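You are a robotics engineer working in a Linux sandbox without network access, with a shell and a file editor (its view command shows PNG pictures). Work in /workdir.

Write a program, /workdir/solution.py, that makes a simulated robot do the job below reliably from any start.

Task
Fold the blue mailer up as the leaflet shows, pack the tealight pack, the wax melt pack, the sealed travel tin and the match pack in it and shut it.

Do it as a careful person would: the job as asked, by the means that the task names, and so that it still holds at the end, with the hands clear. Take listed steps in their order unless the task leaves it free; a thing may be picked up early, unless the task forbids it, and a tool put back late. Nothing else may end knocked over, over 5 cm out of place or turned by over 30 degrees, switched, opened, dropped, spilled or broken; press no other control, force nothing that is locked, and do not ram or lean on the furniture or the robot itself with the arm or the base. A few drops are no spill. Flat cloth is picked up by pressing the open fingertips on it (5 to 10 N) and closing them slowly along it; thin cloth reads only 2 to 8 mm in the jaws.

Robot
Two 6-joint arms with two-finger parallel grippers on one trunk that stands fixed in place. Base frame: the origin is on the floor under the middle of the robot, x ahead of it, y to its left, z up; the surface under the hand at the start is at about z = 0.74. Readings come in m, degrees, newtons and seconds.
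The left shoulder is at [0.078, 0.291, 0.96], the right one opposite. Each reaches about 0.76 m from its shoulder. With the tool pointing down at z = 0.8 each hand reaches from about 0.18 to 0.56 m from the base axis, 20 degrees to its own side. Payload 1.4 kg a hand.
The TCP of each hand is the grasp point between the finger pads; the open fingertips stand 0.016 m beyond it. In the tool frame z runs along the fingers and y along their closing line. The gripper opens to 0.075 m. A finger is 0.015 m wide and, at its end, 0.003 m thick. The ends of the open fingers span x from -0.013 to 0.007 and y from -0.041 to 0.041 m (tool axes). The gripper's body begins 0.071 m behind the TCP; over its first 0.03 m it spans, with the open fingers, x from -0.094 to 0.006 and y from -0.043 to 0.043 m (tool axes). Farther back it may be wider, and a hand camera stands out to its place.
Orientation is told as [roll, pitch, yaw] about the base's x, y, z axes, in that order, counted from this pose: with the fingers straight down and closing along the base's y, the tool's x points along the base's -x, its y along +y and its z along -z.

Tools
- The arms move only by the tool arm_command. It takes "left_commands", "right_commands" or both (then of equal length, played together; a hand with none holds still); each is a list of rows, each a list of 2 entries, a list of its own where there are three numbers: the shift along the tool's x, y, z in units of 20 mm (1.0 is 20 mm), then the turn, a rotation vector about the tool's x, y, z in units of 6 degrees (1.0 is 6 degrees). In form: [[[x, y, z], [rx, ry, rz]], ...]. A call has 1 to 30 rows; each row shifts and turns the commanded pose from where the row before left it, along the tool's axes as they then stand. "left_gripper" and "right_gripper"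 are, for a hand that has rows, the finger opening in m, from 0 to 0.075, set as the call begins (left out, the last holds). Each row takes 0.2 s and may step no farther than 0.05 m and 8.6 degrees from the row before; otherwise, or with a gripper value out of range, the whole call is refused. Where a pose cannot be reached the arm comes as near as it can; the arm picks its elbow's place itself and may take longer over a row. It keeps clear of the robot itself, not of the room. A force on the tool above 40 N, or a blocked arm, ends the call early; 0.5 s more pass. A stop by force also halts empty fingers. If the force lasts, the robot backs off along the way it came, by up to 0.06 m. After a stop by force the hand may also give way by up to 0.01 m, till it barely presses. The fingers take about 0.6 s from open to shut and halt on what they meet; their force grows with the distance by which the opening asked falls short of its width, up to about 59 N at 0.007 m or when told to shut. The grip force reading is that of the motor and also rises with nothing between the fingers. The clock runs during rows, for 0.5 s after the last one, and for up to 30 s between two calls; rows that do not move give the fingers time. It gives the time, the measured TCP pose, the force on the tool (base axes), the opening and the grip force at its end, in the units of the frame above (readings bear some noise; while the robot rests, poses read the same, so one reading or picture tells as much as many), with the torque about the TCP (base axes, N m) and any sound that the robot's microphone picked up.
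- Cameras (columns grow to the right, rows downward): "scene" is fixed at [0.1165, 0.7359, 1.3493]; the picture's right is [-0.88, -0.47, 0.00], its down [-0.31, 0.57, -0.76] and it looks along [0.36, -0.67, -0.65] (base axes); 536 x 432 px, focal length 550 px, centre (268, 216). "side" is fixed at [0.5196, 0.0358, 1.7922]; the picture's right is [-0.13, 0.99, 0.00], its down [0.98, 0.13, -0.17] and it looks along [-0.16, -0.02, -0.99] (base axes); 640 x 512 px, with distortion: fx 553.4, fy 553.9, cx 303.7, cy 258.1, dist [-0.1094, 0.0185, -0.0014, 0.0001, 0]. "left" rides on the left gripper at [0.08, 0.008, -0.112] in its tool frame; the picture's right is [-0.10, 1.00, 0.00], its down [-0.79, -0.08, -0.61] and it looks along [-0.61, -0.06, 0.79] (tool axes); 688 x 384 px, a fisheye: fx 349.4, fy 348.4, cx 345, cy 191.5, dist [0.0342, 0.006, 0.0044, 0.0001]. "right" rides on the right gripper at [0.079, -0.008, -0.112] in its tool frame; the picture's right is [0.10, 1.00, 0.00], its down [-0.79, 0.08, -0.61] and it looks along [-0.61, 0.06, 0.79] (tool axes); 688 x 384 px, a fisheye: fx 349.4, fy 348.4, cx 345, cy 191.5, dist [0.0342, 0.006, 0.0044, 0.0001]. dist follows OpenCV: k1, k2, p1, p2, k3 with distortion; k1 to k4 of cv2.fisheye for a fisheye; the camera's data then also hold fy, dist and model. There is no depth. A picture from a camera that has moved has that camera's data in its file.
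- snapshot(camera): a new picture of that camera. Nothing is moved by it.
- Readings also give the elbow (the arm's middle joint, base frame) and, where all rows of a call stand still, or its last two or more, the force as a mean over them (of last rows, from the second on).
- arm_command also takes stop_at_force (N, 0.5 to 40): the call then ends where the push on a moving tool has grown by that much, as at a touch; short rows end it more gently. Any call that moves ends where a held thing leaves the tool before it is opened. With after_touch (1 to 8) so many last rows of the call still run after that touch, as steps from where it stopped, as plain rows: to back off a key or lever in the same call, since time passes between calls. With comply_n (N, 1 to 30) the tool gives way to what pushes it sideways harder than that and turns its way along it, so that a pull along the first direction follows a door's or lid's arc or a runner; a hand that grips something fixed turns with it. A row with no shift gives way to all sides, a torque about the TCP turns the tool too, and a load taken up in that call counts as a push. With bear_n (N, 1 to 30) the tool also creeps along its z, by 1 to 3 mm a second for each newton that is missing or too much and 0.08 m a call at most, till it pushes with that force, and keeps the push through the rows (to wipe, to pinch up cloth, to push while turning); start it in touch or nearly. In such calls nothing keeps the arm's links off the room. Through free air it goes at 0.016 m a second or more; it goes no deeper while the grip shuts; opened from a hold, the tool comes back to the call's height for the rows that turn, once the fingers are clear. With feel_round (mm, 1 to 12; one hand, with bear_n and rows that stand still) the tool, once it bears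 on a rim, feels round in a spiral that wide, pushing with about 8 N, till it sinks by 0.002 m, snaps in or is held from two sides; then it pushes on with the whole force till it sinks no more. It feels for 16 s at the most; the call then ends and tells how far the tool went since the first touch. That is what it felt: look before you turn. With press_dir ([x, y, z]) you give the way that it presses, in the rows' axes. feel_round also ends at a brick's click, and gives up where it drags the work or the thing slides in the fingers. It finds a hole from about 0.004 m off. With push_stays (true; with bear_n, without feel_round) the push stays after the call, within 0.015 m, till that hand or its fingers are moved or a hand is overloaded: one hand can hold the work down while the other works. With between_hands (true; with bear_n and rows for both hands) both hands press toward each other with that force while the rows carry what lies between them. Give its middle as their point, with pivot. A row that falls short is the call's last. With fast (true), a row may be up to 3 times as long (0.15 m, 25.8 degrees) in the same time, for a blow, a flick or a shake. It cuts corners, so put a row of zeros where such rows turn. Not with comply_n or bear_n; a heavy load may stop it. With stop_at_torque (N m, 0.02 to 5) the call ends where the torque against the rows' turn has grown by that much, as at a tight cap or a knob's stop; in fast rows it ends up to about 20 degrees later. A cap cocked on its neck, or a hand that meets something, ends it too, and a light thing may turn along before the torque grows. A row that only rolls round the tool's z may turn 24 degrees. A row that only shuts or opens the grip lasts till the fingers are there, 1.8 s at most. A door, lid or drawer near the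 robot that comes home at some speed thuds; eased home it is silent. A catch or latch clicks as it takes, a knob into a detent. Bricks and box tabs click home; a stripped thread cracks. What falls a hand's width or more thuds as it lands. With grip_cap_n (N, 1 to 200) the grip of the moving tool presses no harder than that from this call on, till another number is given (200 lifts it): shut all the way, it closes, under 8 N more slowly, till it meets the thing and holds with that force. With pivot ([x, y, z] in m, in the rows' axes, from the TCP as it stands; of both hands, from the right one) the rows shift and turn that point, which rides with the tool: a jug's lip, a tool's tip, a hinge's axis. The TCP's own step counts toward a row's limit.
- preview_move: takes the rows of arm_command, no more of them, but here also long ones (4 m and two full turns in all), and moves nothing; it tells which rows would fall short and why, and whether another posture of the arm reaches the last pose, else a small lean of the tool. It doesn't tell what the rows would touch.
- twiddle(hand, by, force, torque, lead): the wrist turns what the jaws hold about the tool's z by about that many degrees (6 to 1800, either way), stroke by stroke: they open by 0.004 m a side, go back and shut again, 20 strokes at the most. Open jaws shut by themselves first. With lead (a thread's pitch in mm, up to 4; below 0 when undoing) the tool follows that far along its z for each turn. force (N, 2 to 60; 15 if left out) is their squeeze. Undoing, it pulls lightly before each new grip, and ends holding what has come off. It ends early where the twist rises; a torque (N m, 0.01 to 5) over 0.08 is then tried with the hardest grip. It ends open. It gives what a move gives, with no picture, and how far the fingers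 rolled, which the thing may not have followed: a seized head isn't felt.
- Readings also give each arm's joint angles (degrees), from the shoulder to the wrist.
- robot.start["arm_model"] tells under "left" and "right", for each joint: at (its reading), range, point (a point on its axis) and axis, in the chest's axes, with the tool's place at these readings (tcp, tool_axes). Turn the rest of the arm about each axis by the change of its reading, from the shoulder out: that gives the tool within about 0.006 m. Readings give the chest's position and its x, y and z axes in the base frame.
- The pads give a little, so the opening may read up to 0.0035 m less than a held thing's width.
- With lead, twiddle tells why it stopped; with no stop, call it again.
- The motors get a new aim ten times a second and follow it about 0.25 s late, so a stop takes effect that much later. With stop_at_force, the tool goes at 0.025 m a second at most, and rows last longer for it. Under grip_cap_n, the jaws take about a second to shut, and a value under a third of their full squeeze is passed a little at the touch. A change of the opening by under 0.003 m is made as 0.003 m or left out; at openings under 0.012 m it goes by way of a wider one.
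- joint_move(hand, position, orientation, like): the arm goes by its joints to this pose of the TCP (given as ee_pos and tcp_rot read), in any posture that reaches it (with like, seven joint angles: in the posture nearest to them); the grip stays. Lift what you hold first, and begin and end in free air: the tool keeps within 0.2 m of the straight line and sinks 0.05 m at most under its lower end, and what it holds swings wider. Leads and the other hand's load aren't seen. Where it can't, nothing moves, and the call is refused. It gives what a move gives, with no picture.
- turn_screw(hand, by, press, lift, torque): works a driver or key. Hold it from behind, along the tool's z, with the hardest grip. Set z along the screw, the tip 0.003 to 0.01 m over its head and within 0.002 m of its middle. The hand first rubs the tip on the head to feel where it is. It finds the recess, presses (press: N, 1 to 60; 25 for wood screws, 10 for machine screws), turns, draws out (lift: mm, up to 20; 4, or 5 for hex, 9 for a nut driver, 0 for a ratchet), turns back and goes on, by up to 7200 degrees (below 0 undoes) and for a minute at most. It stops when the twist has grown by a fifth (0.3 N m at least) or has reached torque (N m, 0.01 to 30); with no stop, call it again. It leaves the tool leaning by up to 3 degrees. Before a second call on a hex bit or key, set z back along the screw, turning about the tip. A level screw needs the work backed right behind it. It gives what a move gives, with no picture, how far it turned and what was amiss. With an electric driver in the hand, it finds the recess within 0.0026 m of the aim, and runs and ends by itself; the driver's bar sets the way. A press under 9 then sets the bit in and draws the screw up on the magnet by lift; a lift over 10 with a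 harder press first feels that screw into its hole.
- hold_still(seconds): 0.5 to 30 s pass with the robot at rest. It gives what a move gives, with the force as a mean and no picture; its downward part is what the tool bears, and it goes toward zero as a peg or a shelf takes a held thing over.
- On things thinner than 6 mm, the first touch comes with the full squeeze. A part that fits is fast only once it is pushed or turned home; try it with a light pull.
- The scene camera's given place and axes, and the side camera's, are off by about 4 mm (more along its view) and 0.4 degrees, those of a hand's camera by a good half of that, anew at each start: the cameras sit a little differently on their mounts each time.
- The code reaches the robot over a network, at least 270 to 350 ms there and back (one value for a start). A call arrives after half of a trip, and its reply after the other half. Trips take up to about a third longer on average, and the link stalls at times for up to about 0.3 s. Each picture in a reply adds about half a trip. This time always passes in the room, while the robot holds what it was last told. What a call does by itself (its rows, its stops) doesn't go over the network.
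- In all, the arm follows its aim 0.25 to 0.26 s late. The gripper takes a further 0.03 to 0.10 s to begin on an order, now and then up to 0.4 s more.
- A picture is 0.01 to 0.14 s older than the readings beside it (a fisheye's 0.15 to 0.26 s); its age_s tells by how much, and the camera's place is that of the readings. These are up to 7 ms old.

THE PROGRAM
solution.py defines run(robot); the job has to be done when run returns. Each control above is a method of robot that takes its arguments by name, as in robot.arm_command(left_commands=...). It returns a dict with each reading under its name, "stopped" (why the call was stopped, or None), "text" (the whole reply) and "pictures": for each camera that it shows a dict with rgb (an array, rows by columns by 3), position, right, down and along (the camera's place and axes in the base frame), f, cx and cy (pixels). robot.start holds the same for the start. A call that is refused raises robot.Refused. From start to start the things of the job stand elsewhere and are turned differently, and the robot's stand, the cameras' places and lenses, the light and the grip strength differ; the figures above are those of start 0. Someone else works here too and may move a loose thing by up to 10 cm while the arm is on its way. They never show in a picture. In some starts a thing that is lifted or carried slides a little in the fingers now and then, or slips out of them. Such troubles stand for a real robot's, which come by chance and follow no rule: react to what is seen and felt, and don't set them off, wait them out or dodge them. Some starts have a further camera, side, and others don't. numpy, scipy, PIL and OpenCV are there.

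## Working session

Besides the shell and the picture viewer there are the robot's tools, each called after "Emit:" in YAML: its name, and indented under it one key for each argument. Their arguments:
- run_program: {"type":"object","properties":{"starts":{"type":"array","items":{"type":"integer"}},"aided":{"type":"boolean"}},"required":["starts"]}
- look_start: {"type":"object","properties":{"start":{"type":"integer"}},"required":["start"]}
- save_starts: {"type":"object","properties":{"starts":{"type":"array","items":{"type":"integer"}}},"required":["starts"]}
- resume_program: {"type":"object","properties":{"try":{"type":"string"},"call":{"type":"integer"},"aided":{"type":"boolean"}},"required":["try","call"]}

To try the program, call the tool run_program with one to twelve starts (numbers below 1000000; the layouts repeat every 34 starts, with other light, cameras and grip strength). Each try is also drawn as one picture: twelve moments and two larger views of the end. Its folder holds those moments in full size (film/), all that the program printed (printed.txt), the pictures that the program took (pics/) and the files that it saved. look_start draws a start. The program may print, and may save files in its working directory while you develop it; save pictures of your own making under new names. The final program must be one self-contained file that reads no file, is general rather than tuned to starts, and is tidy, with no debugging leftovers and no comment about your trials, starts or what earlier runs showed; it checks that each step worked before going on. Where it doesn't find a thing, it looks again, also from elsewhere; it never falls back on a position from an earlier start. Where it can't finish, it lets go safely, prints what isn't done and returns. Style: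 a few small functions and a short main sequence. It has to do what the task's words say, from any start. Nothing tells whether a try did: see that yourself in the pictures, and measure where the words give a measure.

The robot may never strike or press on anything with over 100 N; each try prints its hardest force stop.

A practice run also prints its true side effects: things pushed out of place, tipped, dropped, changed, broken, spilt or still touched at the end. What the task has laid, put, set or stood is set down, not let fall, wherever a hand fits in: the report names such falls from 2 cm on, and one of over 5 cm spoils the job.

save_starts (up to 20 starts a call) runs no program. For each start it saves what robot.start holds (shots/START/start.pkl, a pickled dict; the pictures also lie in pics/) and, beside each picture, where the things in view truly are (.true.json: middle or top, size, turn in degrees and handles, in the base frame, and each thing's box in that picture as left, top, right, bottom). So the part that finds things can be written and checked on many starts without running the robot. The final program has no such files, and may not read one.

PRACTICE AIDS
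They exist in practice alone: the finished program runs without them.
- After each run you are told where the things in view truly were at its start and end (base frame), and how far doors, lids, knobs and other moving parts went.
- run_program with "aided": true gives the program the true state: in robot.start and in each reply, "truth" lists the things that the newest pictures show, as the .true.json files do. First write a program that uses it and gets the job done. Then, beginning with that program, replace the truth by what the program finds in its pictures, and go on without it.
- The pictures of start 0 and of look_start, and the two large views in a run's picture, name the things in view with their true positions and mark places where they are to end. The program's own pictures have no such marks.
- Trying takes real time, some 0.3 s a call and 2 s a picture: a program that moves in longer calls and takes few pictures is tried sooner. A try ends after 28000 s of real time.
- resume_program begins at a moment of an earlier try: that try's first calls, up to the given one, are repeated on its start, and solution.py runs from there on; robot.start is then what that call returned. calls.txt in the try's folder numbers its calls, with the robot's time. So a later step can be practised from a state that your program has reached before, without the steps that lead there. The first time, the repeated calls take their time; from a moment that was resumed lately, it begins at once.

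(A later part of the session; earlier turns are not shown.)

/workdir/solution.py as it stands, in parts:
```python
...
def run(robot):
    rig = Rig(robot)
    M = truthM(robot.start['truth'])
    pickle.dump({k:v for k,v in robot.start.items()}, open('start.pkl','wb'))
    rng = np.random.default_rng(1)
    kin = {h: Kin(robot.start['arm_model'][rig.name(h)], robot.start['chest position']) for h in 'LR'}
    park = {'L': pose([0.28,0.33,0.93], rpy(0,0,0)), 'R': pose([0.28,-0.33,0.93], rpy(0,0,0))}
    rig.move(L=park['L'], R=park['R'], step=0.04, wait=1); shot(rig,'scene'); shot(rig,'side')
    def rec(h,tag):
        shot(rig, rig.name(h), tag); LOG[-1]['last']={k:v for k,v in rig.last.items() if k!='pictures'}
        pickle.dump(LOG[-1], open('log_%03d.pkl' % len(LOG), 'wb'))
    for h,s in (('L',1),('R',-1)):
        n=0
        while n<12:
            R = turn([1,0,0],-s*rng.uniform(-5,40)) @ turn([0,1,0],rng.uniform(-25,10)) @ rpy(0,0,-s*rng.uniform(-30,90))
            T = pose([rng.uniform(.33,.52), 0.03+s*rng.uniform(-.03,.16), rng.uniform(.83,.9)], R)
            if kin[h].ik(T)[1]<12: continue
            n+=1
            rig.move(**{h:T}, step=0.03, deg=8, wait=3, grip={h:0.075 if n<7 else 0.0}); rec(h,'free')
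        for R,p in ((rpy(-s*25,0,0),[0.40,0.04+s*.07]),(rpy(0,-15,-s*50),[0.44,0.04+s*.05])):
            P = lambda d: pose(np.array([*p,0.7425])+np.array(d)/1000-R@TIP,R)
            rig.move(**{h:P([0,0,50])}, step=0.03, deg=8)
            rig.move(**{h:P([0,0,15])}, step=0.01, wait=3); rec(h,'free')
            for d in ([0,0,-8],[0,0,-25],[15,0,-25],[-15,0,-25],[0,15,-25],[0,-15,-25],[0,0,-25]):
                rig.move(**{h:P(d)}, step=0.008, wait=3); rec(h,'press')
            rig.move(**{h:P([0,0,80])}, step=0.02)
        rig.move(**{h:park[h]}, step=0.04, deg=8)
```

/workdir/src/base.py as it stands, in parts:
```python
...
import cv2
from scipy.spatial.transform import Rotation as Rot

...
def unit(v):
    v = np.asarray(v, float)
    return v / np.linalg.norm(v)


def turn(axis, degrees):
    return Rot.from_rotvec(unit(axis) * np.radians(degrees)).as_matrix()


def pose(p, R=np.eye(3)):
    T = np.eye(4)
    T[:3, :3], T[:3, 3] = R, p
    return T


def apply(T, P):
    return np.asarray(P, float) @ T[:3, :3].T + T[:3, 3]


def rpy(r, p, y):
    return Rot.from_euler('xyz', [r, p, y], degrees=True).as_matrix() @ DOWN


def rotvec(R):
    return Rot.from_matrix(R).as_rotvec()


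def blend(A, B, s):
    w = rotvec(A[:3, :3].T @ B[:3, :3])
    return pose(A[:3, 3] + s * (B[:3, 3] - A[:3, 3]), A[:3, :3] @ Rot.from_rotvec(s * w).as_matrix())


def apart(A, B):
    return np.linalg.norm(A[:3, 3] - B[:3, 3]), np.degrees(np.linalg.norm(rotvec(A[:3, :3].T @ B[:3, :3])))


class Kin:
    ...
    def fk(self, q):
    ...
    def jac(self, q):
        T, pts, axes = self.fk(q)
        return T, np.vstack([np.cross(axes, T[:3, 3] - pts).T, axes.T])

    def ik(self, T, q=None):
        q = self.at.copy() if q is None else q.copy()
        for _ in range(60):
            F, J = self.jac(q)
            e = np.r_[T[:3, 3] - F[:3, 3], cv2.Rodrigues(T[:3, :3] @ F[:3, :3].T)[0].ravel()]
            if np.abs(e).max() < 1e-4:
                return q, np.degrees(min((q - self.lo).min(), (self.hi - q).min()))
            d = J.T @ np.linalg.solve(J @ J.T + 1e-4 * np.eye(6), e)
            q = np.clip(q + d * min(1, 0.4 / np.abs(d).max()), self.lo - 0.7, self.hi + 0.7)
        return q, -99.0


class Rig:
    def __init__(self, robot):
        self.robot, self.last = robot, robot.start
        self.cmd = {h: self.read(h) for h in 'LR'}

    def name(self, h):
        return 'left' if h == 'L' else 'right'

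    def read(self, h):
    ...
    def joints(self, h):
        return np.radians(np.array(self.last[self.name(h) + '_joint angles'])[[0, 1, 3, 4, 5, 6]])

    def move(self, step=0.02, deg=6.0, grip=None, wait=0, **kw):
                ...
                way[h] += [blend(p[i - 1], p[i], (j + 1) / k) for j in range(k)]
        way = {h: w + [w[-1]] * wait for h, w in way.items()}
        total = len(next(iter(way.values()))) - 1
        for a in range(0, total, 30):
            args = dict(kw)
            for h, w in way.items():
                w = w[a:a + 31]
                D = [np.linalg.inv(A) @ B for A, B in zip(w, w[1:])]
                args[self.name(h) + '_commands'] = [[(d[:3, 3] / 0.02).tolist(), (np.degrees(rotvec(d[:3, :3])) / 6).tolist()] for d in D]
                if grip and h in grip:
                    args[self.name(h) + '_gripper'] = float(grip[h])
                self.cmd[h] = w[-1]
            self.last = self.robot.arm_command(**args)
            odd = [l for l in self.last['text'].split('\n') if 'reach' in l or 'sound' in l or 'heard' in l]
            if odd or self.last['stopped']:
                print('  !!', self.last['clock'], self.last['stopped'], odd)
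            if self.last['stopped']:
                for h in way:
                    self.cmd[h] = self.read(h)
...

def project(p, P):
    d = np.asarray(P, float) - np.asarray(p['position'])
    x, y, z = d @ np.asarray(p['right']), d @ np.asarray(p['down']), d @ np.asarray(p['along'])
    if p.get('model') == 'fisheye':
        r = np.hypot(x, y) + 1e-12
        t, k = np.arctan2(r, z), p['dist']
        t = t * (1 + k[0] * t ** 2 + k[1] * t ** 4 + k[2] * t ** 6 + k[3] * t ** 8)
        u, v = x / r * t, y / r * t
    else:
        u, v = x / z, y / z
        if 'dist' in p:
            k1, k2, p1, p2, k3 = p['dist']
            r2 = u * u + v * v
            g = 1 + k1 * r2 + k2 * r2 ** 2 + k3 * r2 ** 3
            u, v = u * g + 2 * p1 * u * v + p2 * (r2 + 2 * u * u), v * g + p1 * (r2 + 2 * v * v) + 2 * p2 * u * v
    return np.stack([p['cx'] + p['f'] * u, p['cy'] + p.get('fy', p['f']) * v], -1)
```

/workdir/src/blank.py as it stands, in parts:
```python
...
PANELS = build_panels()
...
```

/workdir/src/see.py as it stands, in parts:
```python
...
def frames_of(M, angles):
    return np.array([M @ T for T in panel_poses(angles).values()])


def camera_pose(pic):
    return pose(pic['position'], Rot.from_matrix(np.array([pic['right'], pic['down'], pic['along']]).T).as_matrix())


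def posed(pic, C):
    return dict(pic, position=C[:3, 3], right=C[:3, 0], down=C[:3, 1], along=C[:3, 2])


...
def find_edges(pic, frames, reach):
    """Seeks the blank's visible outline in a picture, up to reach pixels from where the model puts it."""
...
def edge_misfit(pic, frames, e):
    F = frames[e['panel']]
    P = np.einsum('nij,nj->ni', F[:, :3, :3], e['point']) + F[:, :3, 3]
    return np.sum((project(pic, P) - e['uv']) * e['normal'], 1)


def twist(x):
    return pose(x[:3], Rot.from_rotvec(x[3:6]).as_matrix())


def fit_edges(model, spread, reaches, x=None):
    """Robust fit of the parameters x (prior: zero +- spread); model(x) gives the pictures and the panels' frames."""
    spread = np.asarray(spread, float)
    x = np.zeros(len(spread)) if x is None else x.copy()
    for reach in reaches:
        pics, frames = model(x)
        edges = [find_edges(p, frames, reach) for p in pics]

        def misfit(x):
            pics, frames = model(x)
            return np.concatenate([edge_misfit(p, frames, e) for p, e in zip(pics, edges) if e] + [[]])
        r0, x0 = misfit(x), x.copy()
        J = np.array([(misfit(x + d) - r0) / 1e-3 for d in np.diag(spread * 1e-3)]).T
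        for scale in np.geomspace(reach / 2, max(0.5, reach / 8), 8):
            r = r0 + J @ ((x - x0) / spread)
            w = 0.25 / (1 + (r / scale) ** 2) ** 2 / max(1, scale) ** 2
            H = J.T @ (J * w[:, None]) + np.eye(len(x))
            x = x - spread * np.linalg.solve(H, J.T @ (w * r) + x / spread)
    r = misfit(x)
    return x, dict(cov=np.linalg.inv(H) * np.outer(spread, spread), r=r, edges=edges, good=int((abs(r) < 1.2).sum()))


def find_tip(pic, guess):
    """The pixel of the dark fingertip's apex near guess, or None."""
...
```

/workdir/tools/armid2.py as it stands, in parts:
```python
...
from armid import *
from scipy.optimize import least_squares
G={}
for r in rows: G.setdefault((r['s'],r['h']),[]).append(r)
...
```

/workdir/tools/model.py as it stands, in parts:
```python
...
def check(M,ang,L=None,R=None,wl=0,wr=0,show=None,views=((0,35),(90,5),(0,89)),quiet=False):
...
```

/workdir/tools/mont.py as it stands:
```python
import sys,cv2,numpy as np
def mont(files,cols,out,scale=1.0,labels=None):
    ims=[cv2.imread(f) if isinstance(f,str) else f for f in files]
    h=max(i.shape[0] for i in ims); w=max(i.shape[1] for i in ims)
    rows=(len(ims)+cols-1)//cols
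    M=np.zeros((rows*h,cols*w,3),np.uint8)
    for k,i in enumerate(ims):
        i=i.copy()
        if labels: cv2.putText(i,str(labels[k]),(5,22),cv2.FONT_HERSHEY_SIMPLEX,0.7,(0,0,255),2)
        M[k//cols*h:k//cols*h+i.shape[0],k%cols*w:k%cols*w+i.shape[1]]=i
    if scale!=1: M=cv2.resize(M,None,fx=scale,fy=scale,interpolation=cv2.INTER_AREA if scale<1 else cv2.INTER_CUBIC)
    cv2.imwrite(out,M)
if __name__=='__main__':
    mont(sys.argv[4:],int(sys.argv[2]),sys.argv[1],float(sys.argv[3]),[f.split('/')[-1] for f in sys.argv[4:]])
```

```bash
cd /workdir && cat > src/rig.py <<'EOF'
from base import *
from blank import *
from see import *

TABLE = 0.74
SPRING = np.array([80, 80, 80, 10, 10, 10.0])
FLEX = np.array([0.31, 0.07, 0.03, 0.04, 0.1, 0.11])
APEX = np.array([[0.007, -0.0385, 0.0133], [0.007, 0.0385, 0.0133]])
NAME = {'L': 'left', 'R': 'right'}
FOLDS = list(PANELS)[1:]


class Belief:
    """A Gaussian over the arms' and cameras' errors, the mailer's place and its fold angles."""
    ARM = [0.05] * 6 + [0.004] * 3 + [0.008] * 3
    CAMERA = [0.004, 0.004, 0.007] + [0.007] * 3
    PARTS = dict(left=ARM, right=ARM, scene=CAMERA, side=CAMERA, jitter=[0.0006] * 3 + [0.002] * 3,
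                 place=[0.02, 0.02, 0.1], **{name: [0.05] for name in FOLDS})

    def __init__(self):
        ends = np.cumsum([len(v) for v in self.PARTS.values()])
        self.index = {k: np.arange(e - len(v), e) for (k, v), e in zip(self.PARTS.items(), ends)}
        self.x = np.zeros(ends[-1])
        self.cov = np.diag(np.concatenate(list(self.PARTS.values())) ** 2)

    def get(self, name, x=None):
        return (self.x if x is None else x)[self.index[name]]

    def reset(self, name, value, spread):
        i = self.index[name]
        self.x[i], self.cov[i], self.cov[:, i] = value, 0, 0
        self.cov[i, i] = np.square(spread)

    def loosen(self, name, spread):
        i = self.index[name]
        self.cov[i, i] += np.square(spread)

    def place(self, x=None):
        p = self.get('place', x)
        return pose([p[0], p[1], TABLE], turn([0, 0, 1], np.degrees(p[2])))

    def angles(self, x=None):
        return {name: float(self.get(name, x)[0]) for name in FOLDS}

    def frames(self, x=None):
        return frames_of(self.place(x), self.angles(x))

    def update(self, views, reaches):
        """Fits the belief to the edges in the views: (camera, function from the state to the posed picture)."""
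        self.reset('jitter', 0, self.PARTS['jitter'])
        sigma = np.sqrt(np.diag(self.cov))
        parts = {camera for camera, _ in views} | {'jitter', 'place'} | {f for f in FOLDS if sigma[self.index[f]] > 0.1}
        active = np.concatenate([self.index[k] for k in parts])
        prior, x = np.linalg.inv(self.cov / np.outer(sigma, sigma)), self.x.copy()
        for reach in reaches:
            frames = self.frames(x)
            found = [(view, find_edges(view(x), frames, reach)) for _, view in views]
            found = [(view, e) for view, e in found if e]
            if not found:
                return 0

            def misfit(x):
                frames = self.frames(x)
                return np.concatenate([edge_misfit(view(x), frames, e) for view, e in found])
            r0, x0 = misfit(x), x.copy()
            J = np.zeros((len(r0), len(x)))
            for i in active:
                J[:, i] = (misfit(x + np.eye(len(x))[i] * sigma[i] * 0.01) - r0) * 100
            for scale in np.geomspace(reach / 2, max(0.5, reach / 8), 8):
                r = r0 + J @ ((x - x0) / sigma)
                w = 0.25 / (1 + (r / scale) ** 2) ** 2 / max(1, scale) ** 2
                H = J.T @ (J * w[:, None]) + prior
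                x = x - sigma * np.linalg.solve(H, J.T @ (w * r) + prior @ ((x - self.x) / sigma))
        self.x, self.cov = x, np.linalg.inv(H) * np.outer(sigma, sigma)
        self.found = found
        return int((abs(misfit(x)) < 1.2).sum())


class Hand:
    """One arm: turns true poses and forces into commands, and readings into true poses and forces."""

    def __init__(self, rig, side):
        start = rig.robot.start
        self.rig, self.name = rig, NAME[side]
        self.kin = Kin(start['arm_model'][self.name], np.array(start['chest position']))
        self.cmd = self.read()
        self.mount = np.linalg.inv(self.cmd) @ camera_pose(start['pictures'][self.name])
        self.shift = np.zeros(3)

    def reading(self, key):
        return self.rig.last[self.name + '_' + key]

    def read(self):
        return pose(self.reading('ee_pos'), rpy(*self.reading('tcp_rot')))

    def solve(self, T):
        return self.kin.ik(T, np.radians(self.reading('joint angles'))[[0, 1, 3, 4, 5, 6]])[0]

    def bent(self, read):
        q = self.solve(read)
        return q + FLEX * (q - self.solve(self.cmd))

    def corrected(self, q, x=None):
        e = self.rig.belief.get(self.name, x)
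        T = self.kin.fk(q + e[:6])[0]
        return pose(T[:3, 3] + e[6:9], cv2.Rodrigues(e[9:])[0] @ T[:3, :3])

    def true(self):
        return self.corrected(self.bent(self.read()))

    def command(self, T, force=(0, 0, 0), point=None):
        """The command under which the tool stands at T while it pushes with force at point."""
        e = self.rig.belief.get(self.name)
        q = self.solve(pose(T[:3, 3] - e[6:9], cv2.Rodrigues(-e[9:])[0] @ T[:3, :3]))
        lever = T[:3, :3] @ [0, 0, 0.015] if point is None else point - T[:3, 3]
        torque = self.kin.jac(q)[1].T @ np.r_[force, np.cross(lever, force)]
        return self.kin.fk(q - e[:6] + (1 + FLEX) * torque / SPRING)[0]

    def push(self):
        """The force that the fingertips exert, from how far the joints are sprung."""
        q = self.solve(self.read())
        T, J = self.kin.jac(q)
        A = J[:3].T + np.cross(J[3:].T, T[:3, :3] @ [0, 0, 0.015])
        return np.linalg.lstsq(A / SPRING[:, None], self.solve(self.cmd) - q, rcond=None)[0]

    def view(self, pic):
        q = self.bent(camera_pose(pic) @ np.linalg.inv(self.mount))
        belief, mount = self.rig.belief, pose(-self.shift) @ self.mount
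        return lambda x: posed(pic, self.corrected(q, x) @ twist(belief.get('jitter', x)) @ mount)

    def tip_shift(self, pic):
        """Where the open fingertips stand in the hand camera's picture, as a shift of the tool."""
        pic = posed(pic, self.mount)
        tips = [find_tip(pic, uv) for uv in project(pic, APEX)]
        if any(t is None for t in tips):
            return None
        fit = least_squares(lambda m: (project(pic, APEX + m / 1000) - tips).ravel(), np.zeros(3))
        return fit.x / 1000 if abs(fit.fun).max() < 1.5 else None


class Rig:
    def __init__(self, robot):
        self.robot, self.last, self.belief = robot, robot.start, Belief()
        self.hands = {side: Hand(self, side) for side in 'LR'}

    def send(self, paths, step=0.02, deg=6.0, grip=None, wait=0, **options):
        """Plays the commanded poses of both hands together; False if the robot stopped short."""
        grip = grip or {}
        paths = {h: [self.hands[h].cmd] + paths.get(h, []) for h in {*paths, *grip}}
        n = max(2, *map(len, paths.values()))
        paths = {h: p + p[-1:] * (n - len(p)) for h, p in paths.items()}
        ways = {h: p[:1] for h, p in paths.items()}
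        for i in range(1, n):
            gaps = [apart(p[i - 1], p[i]) for p in paths.values()]
            k = max(1, *(int(np.ceil(max(d / step, a / deg) - 1e-6)) for d, a in gaps))
            for h, p in paths.items():
                ways[h] += [blend(p[i - 1], p[i], (j + 1) / k) for j in range(k)]
        ways = {h: w + w[-1:] * wait for h, w in ways.items()}
        for first in range(0, max(map(len, ways.values())) - 1, 30):
            call = dict(options)
            for h, way in ways.items():
                way = way[first:first + 31]
                steps = [np.linalg.inv(A) @ B for A, B in zip(way, way[1:])]
                call[NAME[h] + '_commands'] = [[(D[:3, 3] / 0.02).tolist(), (np.degrees(rotvec(D[:3, :3])) / 6).tolist()] for D in steps]
                if h in grip:
                    call[NAME[h] + '_gripper'] = float(grip[h])
                self.hands[h].cmd = way[-1]
            self.last = self.robot.arm_command(**call)
            odd = [l for l in self.last['text'].split('\n') if 'reach' in l or 'sound' in l or 'heard' in l]
            if odd or self.last['stopped']:
                print('  !!', self.last['clock'], self.last['stopped'], odd)
            if self.last['stopped']:
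                for h in ways:
                    self.hands[h].cmd = self.hands[h].read()
                return False
        return True

    def move(self, **options):
        """Moves the hands (L=, R=) through true poses; a tuple adds the force to push with there."""
        paths = {h: options.pop(h) for h in 'LR' if h in options}
        paths = {h: p if isinstance(p, list) else [p] for h, p in paths.items()}
        return self.send({h: [self.hands[h].command(*(a if isinstance(a, tuple) else (a,))) for a in p] for h, p in paths.items()}, **options)

    def view(self, camera):
        reply = self.robot.snapshot(camera=camera)
        self.truth = reply.get('truth')
        pic = reply['pictures'][camera]
        for hand in self.hands.values():
            if hand.name == camera:
                return camera, hand.view(pic)
        return camera, lambda x: posed(pic, camera_pose(pic) @ twist(self.belief.get(camera, x)))
EOF
python3 - <<'EOF'
import re
s=open('/workdir/src/base.py').read()
a=s.index('class Rig:'); b=s.index('def project')
open('/workdir/src/oldrig.py','w').write(s[a:b])
s=s[:a]+s[b:]
s=s.replace("from scipy.spatial.transform","from scipy.optimize import least_squares\nfrom scipy.spatial.transform")
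s=s.replace("return Rot.from_rotvec(unit(axis) * np.radians(degrees)).as_matrix()","return cv2.Rodrigues(unit(axis) * np.radians(degrees))[0]")
s=s.replace("np.abs(e).max() < 1e-4","np.abs(e).max() < 2e-5")
open('/workdir/src/base.py','w').write(s)
s=open('/workdir/src/see.py').read()
s=s.replace("return pose(x[:3], Rot.from_rotvec(x[3:6]).as_matrix())","return pose(x[:3], cv2.Rodrigues(x[3:6])[0])")
open('/workdir/src/see.py','w').write(s)
EOF
cat > tools/mk.sh <<'EOF'
#!/bin/bash
# usage: mk.sh file...  -> concatenates src/base blank see rig + given files into solution.py
cd /workdir; : > solution.py; for f in base blank see rig "$@"; do grep -v '^from [a-z0-9_]* import \*' src/$f.py >> solution.py; echo >> solution.py; done; python3 -m py_compile solution.py
EOF
cat > src/dev.py <<'EOF'
import pickle
LOG = []
np.set_printoptions(precision=4, suppress=True, linewidth=200)
SHORT = {'front wall': 'front', 'back wall': 'back', 'lid': 'lid', 'tuck flap': 'tuck'}
for _s, _n in (('L', 'left'), ('R', 'right')):
    for _k, _v in {'front ear': 'fear', 'back ear': 'bear', 'outer wall': 'outer', 'wall top': 'top', 'inner wall': 'inner', 'lid wing': 'wing'}.items():
        SHORT[_n + ' ' + _k] = _v + _s
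def true_angles(truth):
    return {SHORT[t['name'][12:]]: t['now'] for t in truth or [] if t['name'][12:] in SHORT and 'now' in t}
def angles(truth):
    o = ['M%s y%s t%s' % (np.round(np.array(t['centre']) * 1000).astype(int), t['yaw'], t['tilt']) for t in truth if t['name'] == 'blue mailer']
    return ' '.join(o + ['%s=%.0f' % (k, v) for k, v in true_angles(truth).items() if abs(v) >= 1.5])
def shot(rig, cam, tag='', quiet=False):
    v = rig.view(cam)
    LOG.append(dict(tag=tag, cam=cam, pic=v[1](rig.belief.x), truth=rig.truth, true={h: H.true() for h, H in rig.hands.items()},
                    w={h: H.reading('grip_width') for h, H in rig.hands.items()}, x=rig.belief.x.copy(), cov=rig.belief.cov.copy(), clock=rig.last['clock']))
    pickle.dump(LOG[-1], open('log_%03d.pkl' % len(LOG), 'wb'))
    if rig.truth and not quiet:
        print('  #%d' % len(LOG), tag, angles(rig.truth))
    return v
def say(rig, tag, hs='LR', s=0):
    o = '%6.1f %-10s' % (rig.last['clock'], tag); Mi = np.linalg.inv(rig.belief.place())
    for h in hs:
        H = rig.hands[h]; w = H.reading('grip_width')
        o += ' | %s %s F%s w%.1f' % (h, np.round(apply(Mi @ H.true(), TIP + [0, s * w / 2, 0]) * 1000, 1), np.round(Mi[:3, :3] @ H.push(), 1), w * 1000)
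    print(o)
TIP = np.array([0.001, 0.0, 0.0153])
def truthM(truth):
    m = [t for t in truth if t['name'] == 'blue mailer'][0]
    return np.array([m['centre'][0], m['centre'][1], np.radians(m['yaw'])])
def at(M, p, R, s=0, w=0.075, F=None):
    P = apply(M, np.array(p) / 1000.)
    T = pose(P - R @ (TIP + [0, s * w / 2, 0]), R)
    return T if F is None else (T, M[:3, :3] @ np.array(F, float), P)
def save_state(rig):
    print('STATE', rig.last['clock'])
    pickle.dump(dict(x=rig.belief.x, cov=rig.belief.cov, H={h: (H.cmd, H.mount, H.shift, H.kin.__dict__) for h, H in rig.hands.items()}), open('state_%07.1f.pkl' % rig.last['clock'], 'wb'))
PARK = {'L': pose([0.28, 0.33, 0.93], rpy(0, 0, 0)), 'R': pose([0.28, -0.33, 0.93], rpy(0, 0, 0))}
def calibrate(rig):
    B = rig.belief
    B.reset('place', truthM(rig.robot.start['truth']), [0.002, 0.002, 0.01])
    rig.move(L=PARK['L'], R=PARK['R'], step=0.04, wait=1)
    print('fixed', B.update([shot(rig, c, quiet=True) for c in ('scene', 'side') if c in rig.robot.start['pictures']], (12, 6, 3, 2)))
    c = B.place()[:3, 3]
    for h, s in (('L', 1), ('R', -1)):
        H = rig.hands[h]; vs = []; ms = []
        for dx, dy, z, lean, pitch, spin in ((0, 0.06, 0.87, 0, 0, 0), (0.06, 0.0, 0.84, 30, -15, -20), (-0.03, 0.12, 0.83, 40, 0, 20), (0.03, 0.02, 0.85, 10, -25, 60), (-0.04, 0.0, 0.86, 0, 5, 90), (0.05, 0.12, 0.82, 15, -10, 40)):
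            T = pose([c[0] + dx, c[1] + s * dy, z], turn([1, 0, 0], -s * lean) @ turn([0, 1, 0], pitch) @ rpy(0, 0, -s * spin))
            if H.kin.ik(T)[1] < 5: print('skip'); continue
            rig.move(**{h: T}, step=0.03, deg=8, wait=1)
            v = shot(rig, H.name, 'cal', quiet=True)
            m = H.tip_shift(v[1](B.x))
            if m is not None:
                ms.append(m)
                if len(ms) == 1: H.shift = m; v = (v[0], H.view(rig.pic))
            before = H.true()
            n = B.update([v], (36, 24, 12, 6, 3, 2) if len(vs) < 2 else (16, 8, 4, 2)); vs.append(v)
            print(h, n, None if m is None else (m * 1000).round(1), ((H.true() - before)[:3, 3] * 1000).round(1))
        rig.move(**{h: PARK[h]}, step=0.04, deg=8)
EOF
sed -i "s/        pic = reply\['pictures'\]\[camera\]/        pic = self.pic = reply['pictures'][camera]/" src/rig.py
cat > src/e6.py <<'EOF'
def run(robot):
    rig = Rig(robot)
    calibrate(rig)
    M = rig.belief.place()
    RL = rpy(-30,0,0)
    def fb(p,lean,F=None): return at(M,p,rpy(lean,0,0),-1,0.03,F)
    X=-30
    rig.move(L=at(M,[X,0,40],RL), R=fb([X,-130,40],25), grip={"L":0,"R":0.03}, wait=2)
    rig.move(L=[at(M,[X,0,2.5],RL),at(M,[X,0,2.5],RL,F=[0,0,-14])], R=[fb([X,-130,0],25),fb([X,-128,0],25,[0,0,-3])], step=0.007, wait=1); say(rig,'down',s=-1)
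    rig.move(L=[at(M,[X,0,2.5],RL,F=[0,0,-14]),at(M,[X,0,2.5],RL,F=[0,-6,-14])], R=[fb([X,-116.5,0],25,[0,1,-3]),fb([X,-116.5,0],25,[0,8,-3])], step=0.004, wait=1); say(rig,'in',s=-1)
    shot(rig,'right','in')
    def arc(a,F,r=57.5,lean=25):
        c,s=np.cos(np.radians(a)),np.sin(np.radians(a))
        return fb([X,-59-r*c,r*s],lean,[0,F[0]*c+F[1]*s,-F[0]*s+F[1]*c])
    for a in (5,10,20,30):
        rig.move(R=arc(a,(7,3)), step=0.003, wait=1); say(rig,'%d'%a,s=-1)
        shot(rig,'right','%d'%a)
    rig.move(R=[arc(30,(0,4),45),arc(45,(0,4),42)], step=0.003, wait=1); say(rig,'45',s=-1)
    prev=50
    for top in [60,90,120,150]:
        rig.move(R=[arc(a,(0,4),43,40) for a in range(prev,top+1,10)], step=0.005, wait=1); say(rig,'%d'%top,s=-1)
        shot(rig,'right','%d'%top)
        rig.move(R=[arc(a,(0,0),43,40) for a in range(top,14,-10)], step=0.008, wait=1)
        shot(rig,'right','%d back'%top)
        prev=20
    robot.hold_still(seconds=10)
    shot(rig,'right','10 s')
    robot.hold_still(seconds=20)
    shot(rig,'right','30 s')
EOF
tools/mk.sh dev e6; python3 - <<'EOF'
import sys; sys.path.insert(0,'/workdir/tools')
from model import *
M=pose([.422,-.116,.74],turn([0,0,1],-1))
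for a in (0,60,90,120,150):
    c,s=np.cos(np.radians(a)),np.sin(np.radians(a))
    for y,l in ((0,30),(30,30),(40,45)):
        check(M,{'front':a},at(M,[-30,y,2.5],rpy(-l,0,0)),at(M,[-30,-59-43*c,43*s],rpy(40,0,0),-1,.03),0,.03)
EOF
```

```text
 L: m58 low(55, rail) [(0, f+1, base), (0, f-1, base)] R: m48 low(47, rail) [(0, f-1, front)] LR []
 L: m61 low(55, rail) [(0, f+1, base), (0, f-1, base)] R: m48 low(47, rail) [(0, f-1, front)] LR []
 L: m52 low(32, rail) [(0, f+1, base), (0, f-1, base), (8, f+1, back)] R: m48 low(47, rail) [(0, f-1, front)] LR []
 L: m58 low(55, rail) [(0, f+1, base), (0, f-1, base)] R: m48 low(85, rail) [(0, f-1, front)] LR []
 L: m61 low(55, rail) [(0, f+1, base), (0, f-1, base)] R: m48 low(85, rail) [(0, f-1, front)] LR []
 L: m52 low(32, rail) [(0, f+1, base), (0, f-1, base), (8, f+1, back)] R: m48 low(85, rail) [(0, f-1, front)] LR []
 L: m58 low(55, rail) [(0, f+1, base), (0, f-1, base)] R: m48 low(90, rail) [(0, f-1, front)] LR []
 L: m61 low(55, rail) [(0, f+1, base), (0, f-1, base)] R: m48 low(90, rail) [(0, f-1, front)] LR []
 L: m52 low(32, rail) [(0, f+1, base), (0, f-1, base), (8, f+1, back)] R: m48 low(90, rail) [(0, f-1, front)] LR []
 L: m58 low(55, rail) [(0, f+1, base), (0, f-1, base)] R: m48 low(85, rail) [(0, f-1, front)] LR [(23, f-1, f+1), (35, rail, f+1), (39, f+1, f+1)]
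 L: m61 low(55, rail) [(0, f+1, base), (0, f-1, base)] R: m48 low(85, rail) [(0, f-1, front)] LR []
 L: m52 low(32, rail) [(0, f+1, base), (0, f-1, base), (8, f+1, back)] R: m48 low(85, rail) [(0, f-1, front)] LR []
 L: m58 low(55, rail) [(0, f+1, base), (0, f-1, base)] R: m49 low(69, rail) [(0, f-1, front)] LR [(6, f-1, f+1), (17, f+1, f+1), (24, f-1, f-1)]
 L: m61 low(55, rail) [(0, f+1, base), (0, f-1, base)] R: m49 low(69, rail) [(0, f-1, front)] LR [(35, f-1, f+1)]
 L: m52 low(32, rail) [(0, f+1, base), (0, f-1, base), (8, f+1, back)] R: m49 low(69, rail) [(0, f-1, front)] LR []
```

```bash
cd /workdir && sed -i 's/RL = rpy(-30,0,0)/RL = rpy(-40,0,0)/; s/\[X,0,/[X,35,/g' src/e6.py && tools/mk.sh dev e6
```

```text
(no output)
```

Emit:
run_program:
  starts: [11]
  aided: true

```text
start 11: the program ran to its end; ended at 135 s after 59 calls; force stops 0; side effects: sampler box is still touched; picture: runs/012_start11/film.png
truly, at the start (base frame, m): blue mailer middle [0.422, -0.116, 0.741], turned -1.0 degrees; tealight pack middle [0.351, 0.283, 0.749], turned 172.0 degrees; blue mailer inside top [0.422, -0.112, 0.743], turned -1.0 degrees; wax melt pack middle [0.283, 0.164, 0.749], turned -119.0 degrees; sealed travel tin middle [0.34, -0.34, 0.75], turned 129.0 degrees; match pack middle [0.246, -0.329, 0.748], turned 150.0 degrees; blue mailer left lid wing middle [0.321, 0.06, 0.741], turned to 0.0 degrees (shut 90.0, open 0.0); blue mailer left back ear middle [0.307, -0.028, 0.741], turned to 0.0 degrees (shut 90.0, open 0.0); blue mailer left front ear middle [0.305, -0.202, 0.741], turned to -0.0 degrees (shut 90.0, open 0.0); blue mailer front wall middle [0.421, -0.204, 0.741], turned to 0.0 degrees (shut 90.0, open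 0.0); blue mailer left outer wall middle [0.3, -0.115, 0.741], turned to -0.0 degrees (shut 90.0, open 0.0); blue mailer left wall top middle [0.267, -0.115, 0.741], turned to 0.0 degrees (shut 90.0, open 0.0); blue mailer lid middle [0.424, 0.058, 0.741], turned to -0.0 degrees (shut 90.0, open 0.0); blue mailer left inner wall middle [0.236, -0.114, 0.741], turned to 0.0 degrees (shut 90.0, open 0.0); blue mailer back wall middle [0.423, -0.028, 0.741], turned to -0.0 degrees (shut 90.0, open 0.0); blue mailer tuck flap middle [0.425, 0.141, 0.741], turned to -0.0 degrees (shut 90.0, open 0.0)
truly, at the end (base frame, m): blue mailer middle [0.422, -0.118, 0.741], turned -1.0 degrees; tealight pack middle [0.351, 0.283, 0.749], turned 172.0 degrees; blue mailer inside top [0.422, -0.114, 0.743], turned -1.0 degrees; wax melt pack middle [0.283, 0.164, 0.749], turned -119.0 degrees; sealed travel tin middle [0.34, -0.34, 0.75], turned 129.0 degrees; match pack middle [0.246, -0.329, 0.748], turned 150.0 degrees; blue mailer front wall middle [0.421, -0.205, 0.742], turned to 0.1 degrees (shut 90.0, open 0.0); blue mailer back wall middle [0.423, -0.03, 0.741], turned to 0.0 degrees (shut 90.0, open 0.0); blue mailer left front ear middle [0.305, -0.203, 0.742], turned to -0.0 degrees (shut 90.0, open 0.0); blue mailer left back ear middle [0.307, -0.03, 0.741], turned to 0.0 degrees (shut 90.0, open 0.0); blue mailer left outer wall middle [0.3, -0.117, 0.742], turned to 0.0 degrees (shut 90.0, open 0.0); blue mailer lid middle [0.424, 0.057, 0.741], turned to -0.0 degrees (shut 90.0, open 0.0); blue mailer left wall top middle [0.267, -0.116, 0.742], turned to -0.0 degrees (shut 90.0, open 0.0); blue mailer right back ear middle [0.539, -0.032, 0.742], turned to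 0.0 degrees (shut 90.0, open 0.0); blue mailer right front ear middle [0.537, -0.206, 0.742], turned to -0.0 degrees (shut 90.0, open 0.0); blue mailer left lid wing middle [0.321, 0.059, 0.741], turned to 0.0 degrees (shut 90.0, open 0.0)
truly, parts that move: blue mailer left lid wing turns from 90 (shut) to 0 (open) degrees: 0 at the start, 0 to 0 on the way, 0 at the end; blue mailer left back ear turns from 90 (shut) to 0 (open) degrees: 0 at the start, 0 to 0 on the way, 0 at the end; blue mailer left front ear turns from 90 (shut) to 0 (open) degrees: -0 at the start, -0 to -0 on the way, -0 at the end; blue mailer front wall turns from 90 (shut) to 0 (open) degrees: 0 at the start, 0 to 5.7 on the way, 0.1 at the end; blue mailer left outer wall turns from 90 (shut) to 0 (open) degrees: -0 at the start, -0 to -0 on the way, 0 at the end; blue mailer left wall top turns from 90 (shut) to 0 (open) degrees: 0 at the start, 0 to 0 on the way, -0 at the end; blue mailer lid turns from 90 (shut) to 0 (open) degrees: -0 at the start, -0 to -0 on the way, -0 at the end; blue mailer left inner wall turns from 90 (shut) to 0 (open) degrees: 0 at the start, 0 to 0 on the way, 0 at the end
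fixed 563
skip
L 152 None [ 0.6 13.1 -9.2]
L 186 [-1.5  1.3  1.9] [ 1.7 -0.9 -0.5]
L 160 [-1.5  1.2  1.9] [ 0.2  0.1 -1.7]
skip
L 217 [-1.5  1.2  1.9] [ 0.3 -0.6 -0.1]
R 244 [-0.3 -0.4  0.1] [-1.  -4.3 -0. ]
R 158 [ 0.3 -0.7 -0.9] [-2.7  0.5 -0.6]
R 239 [-0.2 -0.4 -0.1] [0.4 0.2 0.7]
R 235 [-0.1 -0.4 -0.1] [-0.8 -0.8 -1.3]
R 263 [-0.2 -0.4  0.1] [ 0.4 -0.4  0. ]
R 260 [-0.2 -0.4  0. ] [-0.3  0.   0.2]
  49.9 down       | L [-32.2  35.    4.7] F[  1.1  -1.3 -15.2] w0.0 | R [ -28.6 -131.5    1.3] F[ 0.   0.9 -4. ] w29.4
  53.7 in         | L [-29.3  36.1   4.9] F[  0.8  -7.5 -15.3] w0.0 | R [ -29.6 -119.5    1.2] F[-0.2  8.9 -3.6] w30.2
  #13 in M[ 422 -116  741] y-1.0 t0
  56.5 5          | L [-29.3  36.1   4.8] F[  0.8  -7.5 -15.3] w0.0 | R [ -30.3 -119.4    4.3] F[-0.2  7.6  2.4] w30.2
  #14 5 M[ 422 -116  741] y-1.0 t0 front=3
  58.3 10         | L [-29.3  36.1   4.8] F[  0.8  -7.5 -15.3] w0.0 | R [ -30.2 -119.5    7.1] F[-0.2  7.4  2.7] w30.2
  #15 10 M[ 422 -116  742] y-1.0 t0 front=6
  60.4 20         | L [-29.4  36.    4.8] F[  0.8  -7.4 -15.3] w0.0 | R [-34.  -78.5  27.2] F[-0.3 -0.3  2.2] w29.7
  #16 20 M[ 422 -116  741] y-1.0 t0
  62.4 30         | L [-29.4  35.8   4.8] F[  0.8  -7.4 -15.3] w0.0 | R [-34.  -74.7  35.4] F[-0.2 -0.4  1.3] w29.7
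  #17 30 M[ 422 -116  741] y-1.0 t0
  65.7 45         | L [-29.4  35.7   4.8] F[  0.9  -7.4 -15.2] w0.0 | R [-29.7 -72.6  37.9] F[ 0.1 -0.3  0.9] w29.7
  67.7 60         | L [-29.4  35.6   4.9] F[  0.8  -7.3 -15.2] w0.0 | R [-31.9 -65.1  49.3] F[-0.1  0.5 -0. ] w29.7
  #18 60 M[ 422 -117  741] y-1.0 t0
  #19 60 back M[ 422 -117  741] y-1.0 t0
  75.5 90         | L [-29.5  35.7   4.9] F[  0.8  -7.3 -15.2] w0.0 | R [-33.7 -43.   50. ] F[ 0.  -0.5  0.2] w29.7
  #20 90 M[ 422 -117  741] y-1.0 t0
  #21 90 back M[ 422 -117  741] y-1.0 t0
  85.2 120        | L [-29.5  35.4   4.9] F[  0.8  -7.3 -15.2] w0.0 | R [-30.7 -28.1  41.3] F[ 0.   1.3 -1.6] w29.7
  #22 120 M[ 422 -117  741] y-1.0 t0
  #23 120 back M[ 422 -117  741] y-1.0 t0
  97.3 150        | L [-29.6  35.2   4.8] F[  0.9  -7.3 -15.1] w0.0 | R [-33.3 -21.8  16.8] F[ 0.2  1.2 -1.3] w29.7
  #24 150 M[ 422 -117  741] y-1.0 t0
  #25 150 back M[ 422 -117  741] y-1.0 t0
  #26 10 s M[ 422 -117  741] y-1.0 t0
  #27 30 s M[ 422 -118  741] y-1.0 t0
```

```bash
cd /workdir && cat >> src/dev.py <<'EOF'
def load_state(robot, path):
    S = pickle.load(open(path, 'rb'))
    rig = Rig.__new__(Rig); rig.robot, rig.last, rig.belief = robot, robot.start, Belief()
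    rig.belief.x, rig.belief.cov = S['x'], S['cov']; rig.hands = {}
    for h, (cmd, mount, shift, kin) in S['H'].items():
        H = rig.hands[h] = Hand.__new__(Hand); H.rig, H.name, H.cmd, H.mount, H.shift = rig, NAME[h], cmd, mount, shift
        H.kin = Kin.__new__(Kin); H.kin.__dict__.update(kin)
    return rig
def begin(robot, path=None):
    if path and robot.start['clock'] > 1: return load_state(robot, path)
    rig = Rig(robot); calibrate(rig); save_state(rig); return rig
EOF
cat > src/e6.py <<'EOF'
def run(robot):
    rig = begin(robot)
    M = rig.belief.place()
    RL = rpy(-40,0,0)
    def fb(p,lean,F=None): return at(M,p,rpy(lean,0,0),-1,0.03,F)
    def arc(a,F,r=57.5,lean=25):
        c,s=np.cos(np.radians(a)),np.sin(np.radians(a))
        return fb([X,-59-r*c,r*s+0.5],lean,[0,F[0]*c+F[1]*s,-F[0]*s+F[1]*c])
    X=-30
    rig.move(L=at(M,[X,35,40],RL), R=fb([X,-130,40],25), grip={"L":0,"R":0.03}, wait=2)
    rig.move(L=[at(M,[X,35,4],RL),at(M,[X,35,4],RL,F=[0,0,-20])], step=0.007, wait=1)
    for lean,N in ((8,12),(25,14),(45,12)):
        rig.move(R=fb([X,-130,20],lean))
        rig.move(R=[fb([X,-130,0.5],lean),fb([X,-128,0.5],lean,[0,0,-3])], step=0.007, wait=1); say(rig,'down',s=-1)
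        rig.move(L=[at(M,[X,35,4],RL,F=[0,0,-20]),at(M,[X,35,4],RL,F=[0,-N,-20])], R=[fb([X,-116.5,0.5],lean,[0,1,-3]),fb([X,-116.5,0.5],lean,[0,N,-3])], step=0.005, wait=1); say(rig,'in',s=-1)
        for a in (0,4,8,12,16,20,25,30):
            rig.move(R=arc(a,(N,3),lean=lean), step=0.003); say(rig,'%d'%a,'R',s=-1)
            shot(rig,'right','%d'%a)
            if a>4 and true_angles(rig.truth)['front']<2: break
        else: break
        rig.move(L=at(M,[X,35,4],RL,F=[0,0,-20]))
    save_state(rig)
EOF
tools/mk.sh dev e6
```

```text
(no output)
```

Emit:
run_program:
  starts: [11]
  aided: true

```text
start 11: the program ran to its end; ended at 71 s after 46 calls; force stops 0; side effects: sampler box is still touched; sampler box front is still touched; picture: runs/013_start11/film.png
truly, at the start (base frame, m): blue mailer middle [0.422, -0.116, 0.741], turned -1.0 degrees; tealight pack middle [0.351, 0.283, 0.749], turned 172.0 degrees; blue mailer inside top [0.422, -0.112, 0.743], turned -1.0 degrees; wax melt pack middle [0.283, 0.164, 0.749], turned -119.0 degrees; sealed travel tin middle [0.34, -0.34, 0.75], turned 129.0 degrees; match pack middle [0.246, -0.329, 0.748], turned 150.0 degrees; blue mailer left lid wing middle [0.321, 0.06, 0.741], turned to 0.0 degrees (shut 90.0, open 0.0); blue mailer left back ear middle [0.307, -0.028, 0.741], turned to 0.0 degrees (shut 90.0, open 0.0); blue mailer left front ear middle [0.305, -0.202, 0.741], turned to -0.0 degrees (shut 90.0, open 0.0); blue mailer front wall middle [0.421, -0.204, 0.741], turned to 0.0 degrees (shut 90.0, open 0.0); blue mailer left outer wall middle [0.3, -0.115, 0.741], turned to -0.0 degrees (shut 90.0, open 0.0); blue mailer left wall top middle [0.267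, -0.115, 0.741], turned to 0.0 degrees (shut 90.0, open 0.0); blue mailer lid middle [0.424, 0.058, 0.741], turned to -0.0 degrees (shut 90.0, open 0.0); blue mailer left inner wall middle [0.236, -0.114, 0.741], turned to 0.0 degrees (shut 90.0, open 0.0); blue mailer back wall middle [0.423, -0.028, 0.741], turned to -0.0 degrees (shut 90.0, open 0.0); blue mailer tuck flap middle [0.425, 0.141, 0.741], turned to -0.0 degrees (shut 90.0, open 0.0)
truly, at the end (base frame, m): blue mailer middle [0.422, -0.116, 0.741], turned -1.0 degrees; tealight pack middle [0.351, 0.283, 0.749], turned 172.0 degrees; blue mailer inside top [0.422, -0.112, 0.743], turned -1.0 degrees; wax melt pack middle [0.283, 0.164, 0.749], turned -119.0 degrees; sealed travel tin middle [0.34, -0.34, 0.75], turned 129.0 degrees; match pack middle [0.246, -0.329, 0.748], turned 150.0 degrees; blue mailer front wall middle [0.421, -0.203, 0.75], turned to 17.6 degrees (shut 90.0, open 0.0); blue mailer back wall middle [0.423, -0.028, 0.741], turned to 0.0 degrees (shut 90.0, open 0.0); blue mailer left front ear middle [0.305, -0.2, 0.75], turned to 0.0 degrees (shut 90.0, open 0.0); blue mailer left back ear middle [0.307, -0.028, 0.742], turned to 0.0 degrees (shut 90.0, open 0.0); blue mailer left outer wall middle [0.3, -0.115, 0.742], turned to 0.0 degrees (shut 90.0, open 0.0); blue mailer lid middle [0.424, 0.058, 0.741], turned to -0.0 degrees (shut 90.0, open 0.0); blue mailer left wall top middle [0.267, -0.115, 0.742], turned to -0.0 degrees (shut 90.0, open 0.0); blue mailer right front ear middle [0.537, -0.203, 0.75], turned to 0.0 degrees (shut 90.0, open 0.0); blue mailer right back ear middle [0.539, -0.031, 0.742], turned to 0.0 degrees (shut 90.0, open 0.0); blue mailer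 left lid wing middle [0.321, 0.061, 0.742], turned to 0.0 degrees (shut 90.0, open 0.0)
truly, parts that move: blue mailer left lid wing turns from 90 (shut) to 0 (open) degrees: 0 at the start, 0 to 0 on the way, 0 at the end; blue mailer left back ear turns from 90 (shut) to 0 (open) degrees: 0 at the start, 0 to 0 on the way, 0 at the end; blue mailer left front ear turns from 90 (shut) to 0 (open) degrees: -0 at the start, -0 to -0 on the way, 0 at the end; blue mailer front wall turns from 90 (shut) to 0 (open) degrees: 0 at the start, 0 to 17.6 on the way, 17.6 at the end; blue mailer left outer wall turns from 90 (shut) to 0 (open) degrees: -0 at the start, -0 to -0 on the way, 0 at the end; blue mailer left wall top turns from 90 (shut) to 0 (open) degrees: 0 at the start, 0 to 0 on the way, -0 at the end; blue mailer lid turns from 90 (shut) to 0 (open) degrees: -0 at the start, -0 to -0 on the way, -0 at the end; blue mailer left inner wall turns from 90 (shut) to 0 (open) degrees: 0 at the start, 0 to 0 on the way, 0 at the end
fixed 563
skip
L 152 None [ 0.6 13.1 -9.2]
L 190 [-1.5  1.3  1.9] [ 1.8 -1.  -0.5]
L 160 [-1.5  1.2  1.9] [ 0.3  0.1 -1.6]
skip
L 203 [-1.5  1.2  1.9] [ 0.2 -0.5 -0.1]
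R 240 [-0.3 -0.4  0.1] [-0.9 -3.9 -0.5]
R 166 [-0.  -0.5 -0.3] [-2.6  0.2 -0.5]
R 236 [-0.1 -0.4  0. ] [ 0.7 -0.   0.8]
R 232 [-0.1 -0.3  0. ] [-0.9 -0.9 -1.3]
R 270 [-0.2 -0.4  0. ] [ 0.5 -0.4  0. ]
R 257 [-0.2 -0.4  0. ] [-0.3 -0.   0.2]
STATE 39.0
  54.0 down       | L [-33.7  36.3   4.6] F[  1.5  -1.7 -21.4] w0.0 | R [ -30.8 -128.8    0. ] F[-0.1  0.2 -2.4] w29.7
  58.6 in         | L [-28.1  34.6   5. ] F[  0.9 -13.2 -20.7] w0.0 | R [ -29.4 -120.8   -0.2] F[-0.3 12.7 -2.6] w30.5
  60.4 0          | R [ -29.3 -121.3    1.4] F[-0.4 12.6  2.3] w30.8
  #13 0 M[ 422 -116  741] y-1.0 t0
  61.9 4          | R [ -29.3 -121.5    2.9] F[-0.5 12.6  2.9] w30.8
  #14 4 M[ 422 -116  741] y-1.0 t0 front=3
  63.3 8          | R [ -29.2 -121.3    5.6] F[-0.5 12.6  2.7] w30.5
  #15 8 M[ 422 -116  741] y-1.0 t0 front=6
  64.8 12         | R [ -29.3 -121.     7.9] F[-0.6 12.6  2.9] w30.5
  #16 12 M[ 422 -116  741] y-1.0 t0 front=8
  66.4 16         | R [ -29.1 -121.     9.5] F[-0.6 12.5  3.2] w30.5
  #17 16 M[ 422 -116  741] y-1.0 t0 front=10
  67.8 20         | R [ -28.9 -120.5   12.7] F[-0.6 13.   2.6] w30.8
  #18 20 M[ 422 -116  741] y-1.0 t0 front=13
  69.3 25         | R [ -29.2 -120.2   15.1] F[-0.7 12.6  2.8] w30.8
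  #19 25 M[ 422 -116  742] y-1.0 t0 front=15
  70.7 30         | R [ -29.  -119.2   17.6] F[-0.9 12.7  2.9] w30.8
  #20 30 M[ 422 -116  741] y-1.0 t0 front=18
STATE 70.7
```

```bash
cd /workdir && tail -3 runs/013_start11/calls.txt | cut -c1-200; ls runs/013_start11 | head -50; cat > src/e6.py <<'EOF'
def run(robot):
    rig = begin(robot,'/workdir/runs/013_start11/state_00070.7.pkl')
    M = rig.belief.place()
    RL = rpy(-40,0,0)
    def fb(p,lean,F=None): return at(M,p,rpy(lean,0,0),-1,0.03,F)
    def arc(a,F,r=57.5,lean=25):
        c,s=np.cos(np.radians(a)),np.sin(np.radians(a))
        return fb([X,-59-r*c,r*s+0.5],lean,[0,F[0]*c+F[1]*s,-F[0]*s+F[1]*c])
    X=-30
    for a,N,T in ((25,10,8),(30,10,8),(35,10,8),(40,8,8),(50,6,8),(60,4,8)):
        rig.move(R=arc(a,(N,T),lean=8), step=0.003); say(rig,'%d'%a,'R',s=-1)
        shot(rig,'right','%d'%a)
    rig.move(R=arc(60,(0,6),43,25), step=0.003,deg=3); say(rig,'under','R',s=-1)
    prev=60
    for top in [60,90,120,150]:
        rig.move(R=[arc(a,(0,7),43,30) for a in range(prev,top+1,10)], step=0.005, wait=1); say(rig,'%d'%top,'R',s=-1)
        shot(rig,'right','%d'%top)
        rig.move(R=[arc(a,(0,0),43,30) for a in range(top,max(10,top-90),-10)], step=0.008, wait=1); say(rig,'back','R',s=-1)
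        shot(rig,'right','%d back'%top)
        prev=max(10,top-90)+10
    robot.hold_still(seconds=10)
    shot(rig,'right','10 s')
    robot.hold_still(seconds=30)
    shot(rig,'right','40 s')
EOF
tools/mk.sh dev e6
```

```text
44 69.6 s snapshot
45 70.7 s arm_command
46 71.0 s snapshot
calls.txt
film
film.png
log_001.pkl
log_002.pkl
log_003.pkl
log_004.pkl
log_005.pkl
log_006.pkl
log_007.pkl
log_008.pkl
log_009.pkl
log_010.pkl
log_011.pkl
log_012.pkl
log_013.pkl
log_014.pkl
log_015.pkl
log_016.pkl
log_017.pkl
log_018.pkl
log_019.pkl
log_020.pkl
pics
printed.txt
solution.py
state_00039.0.pkl
state_00070.7.pkl
```

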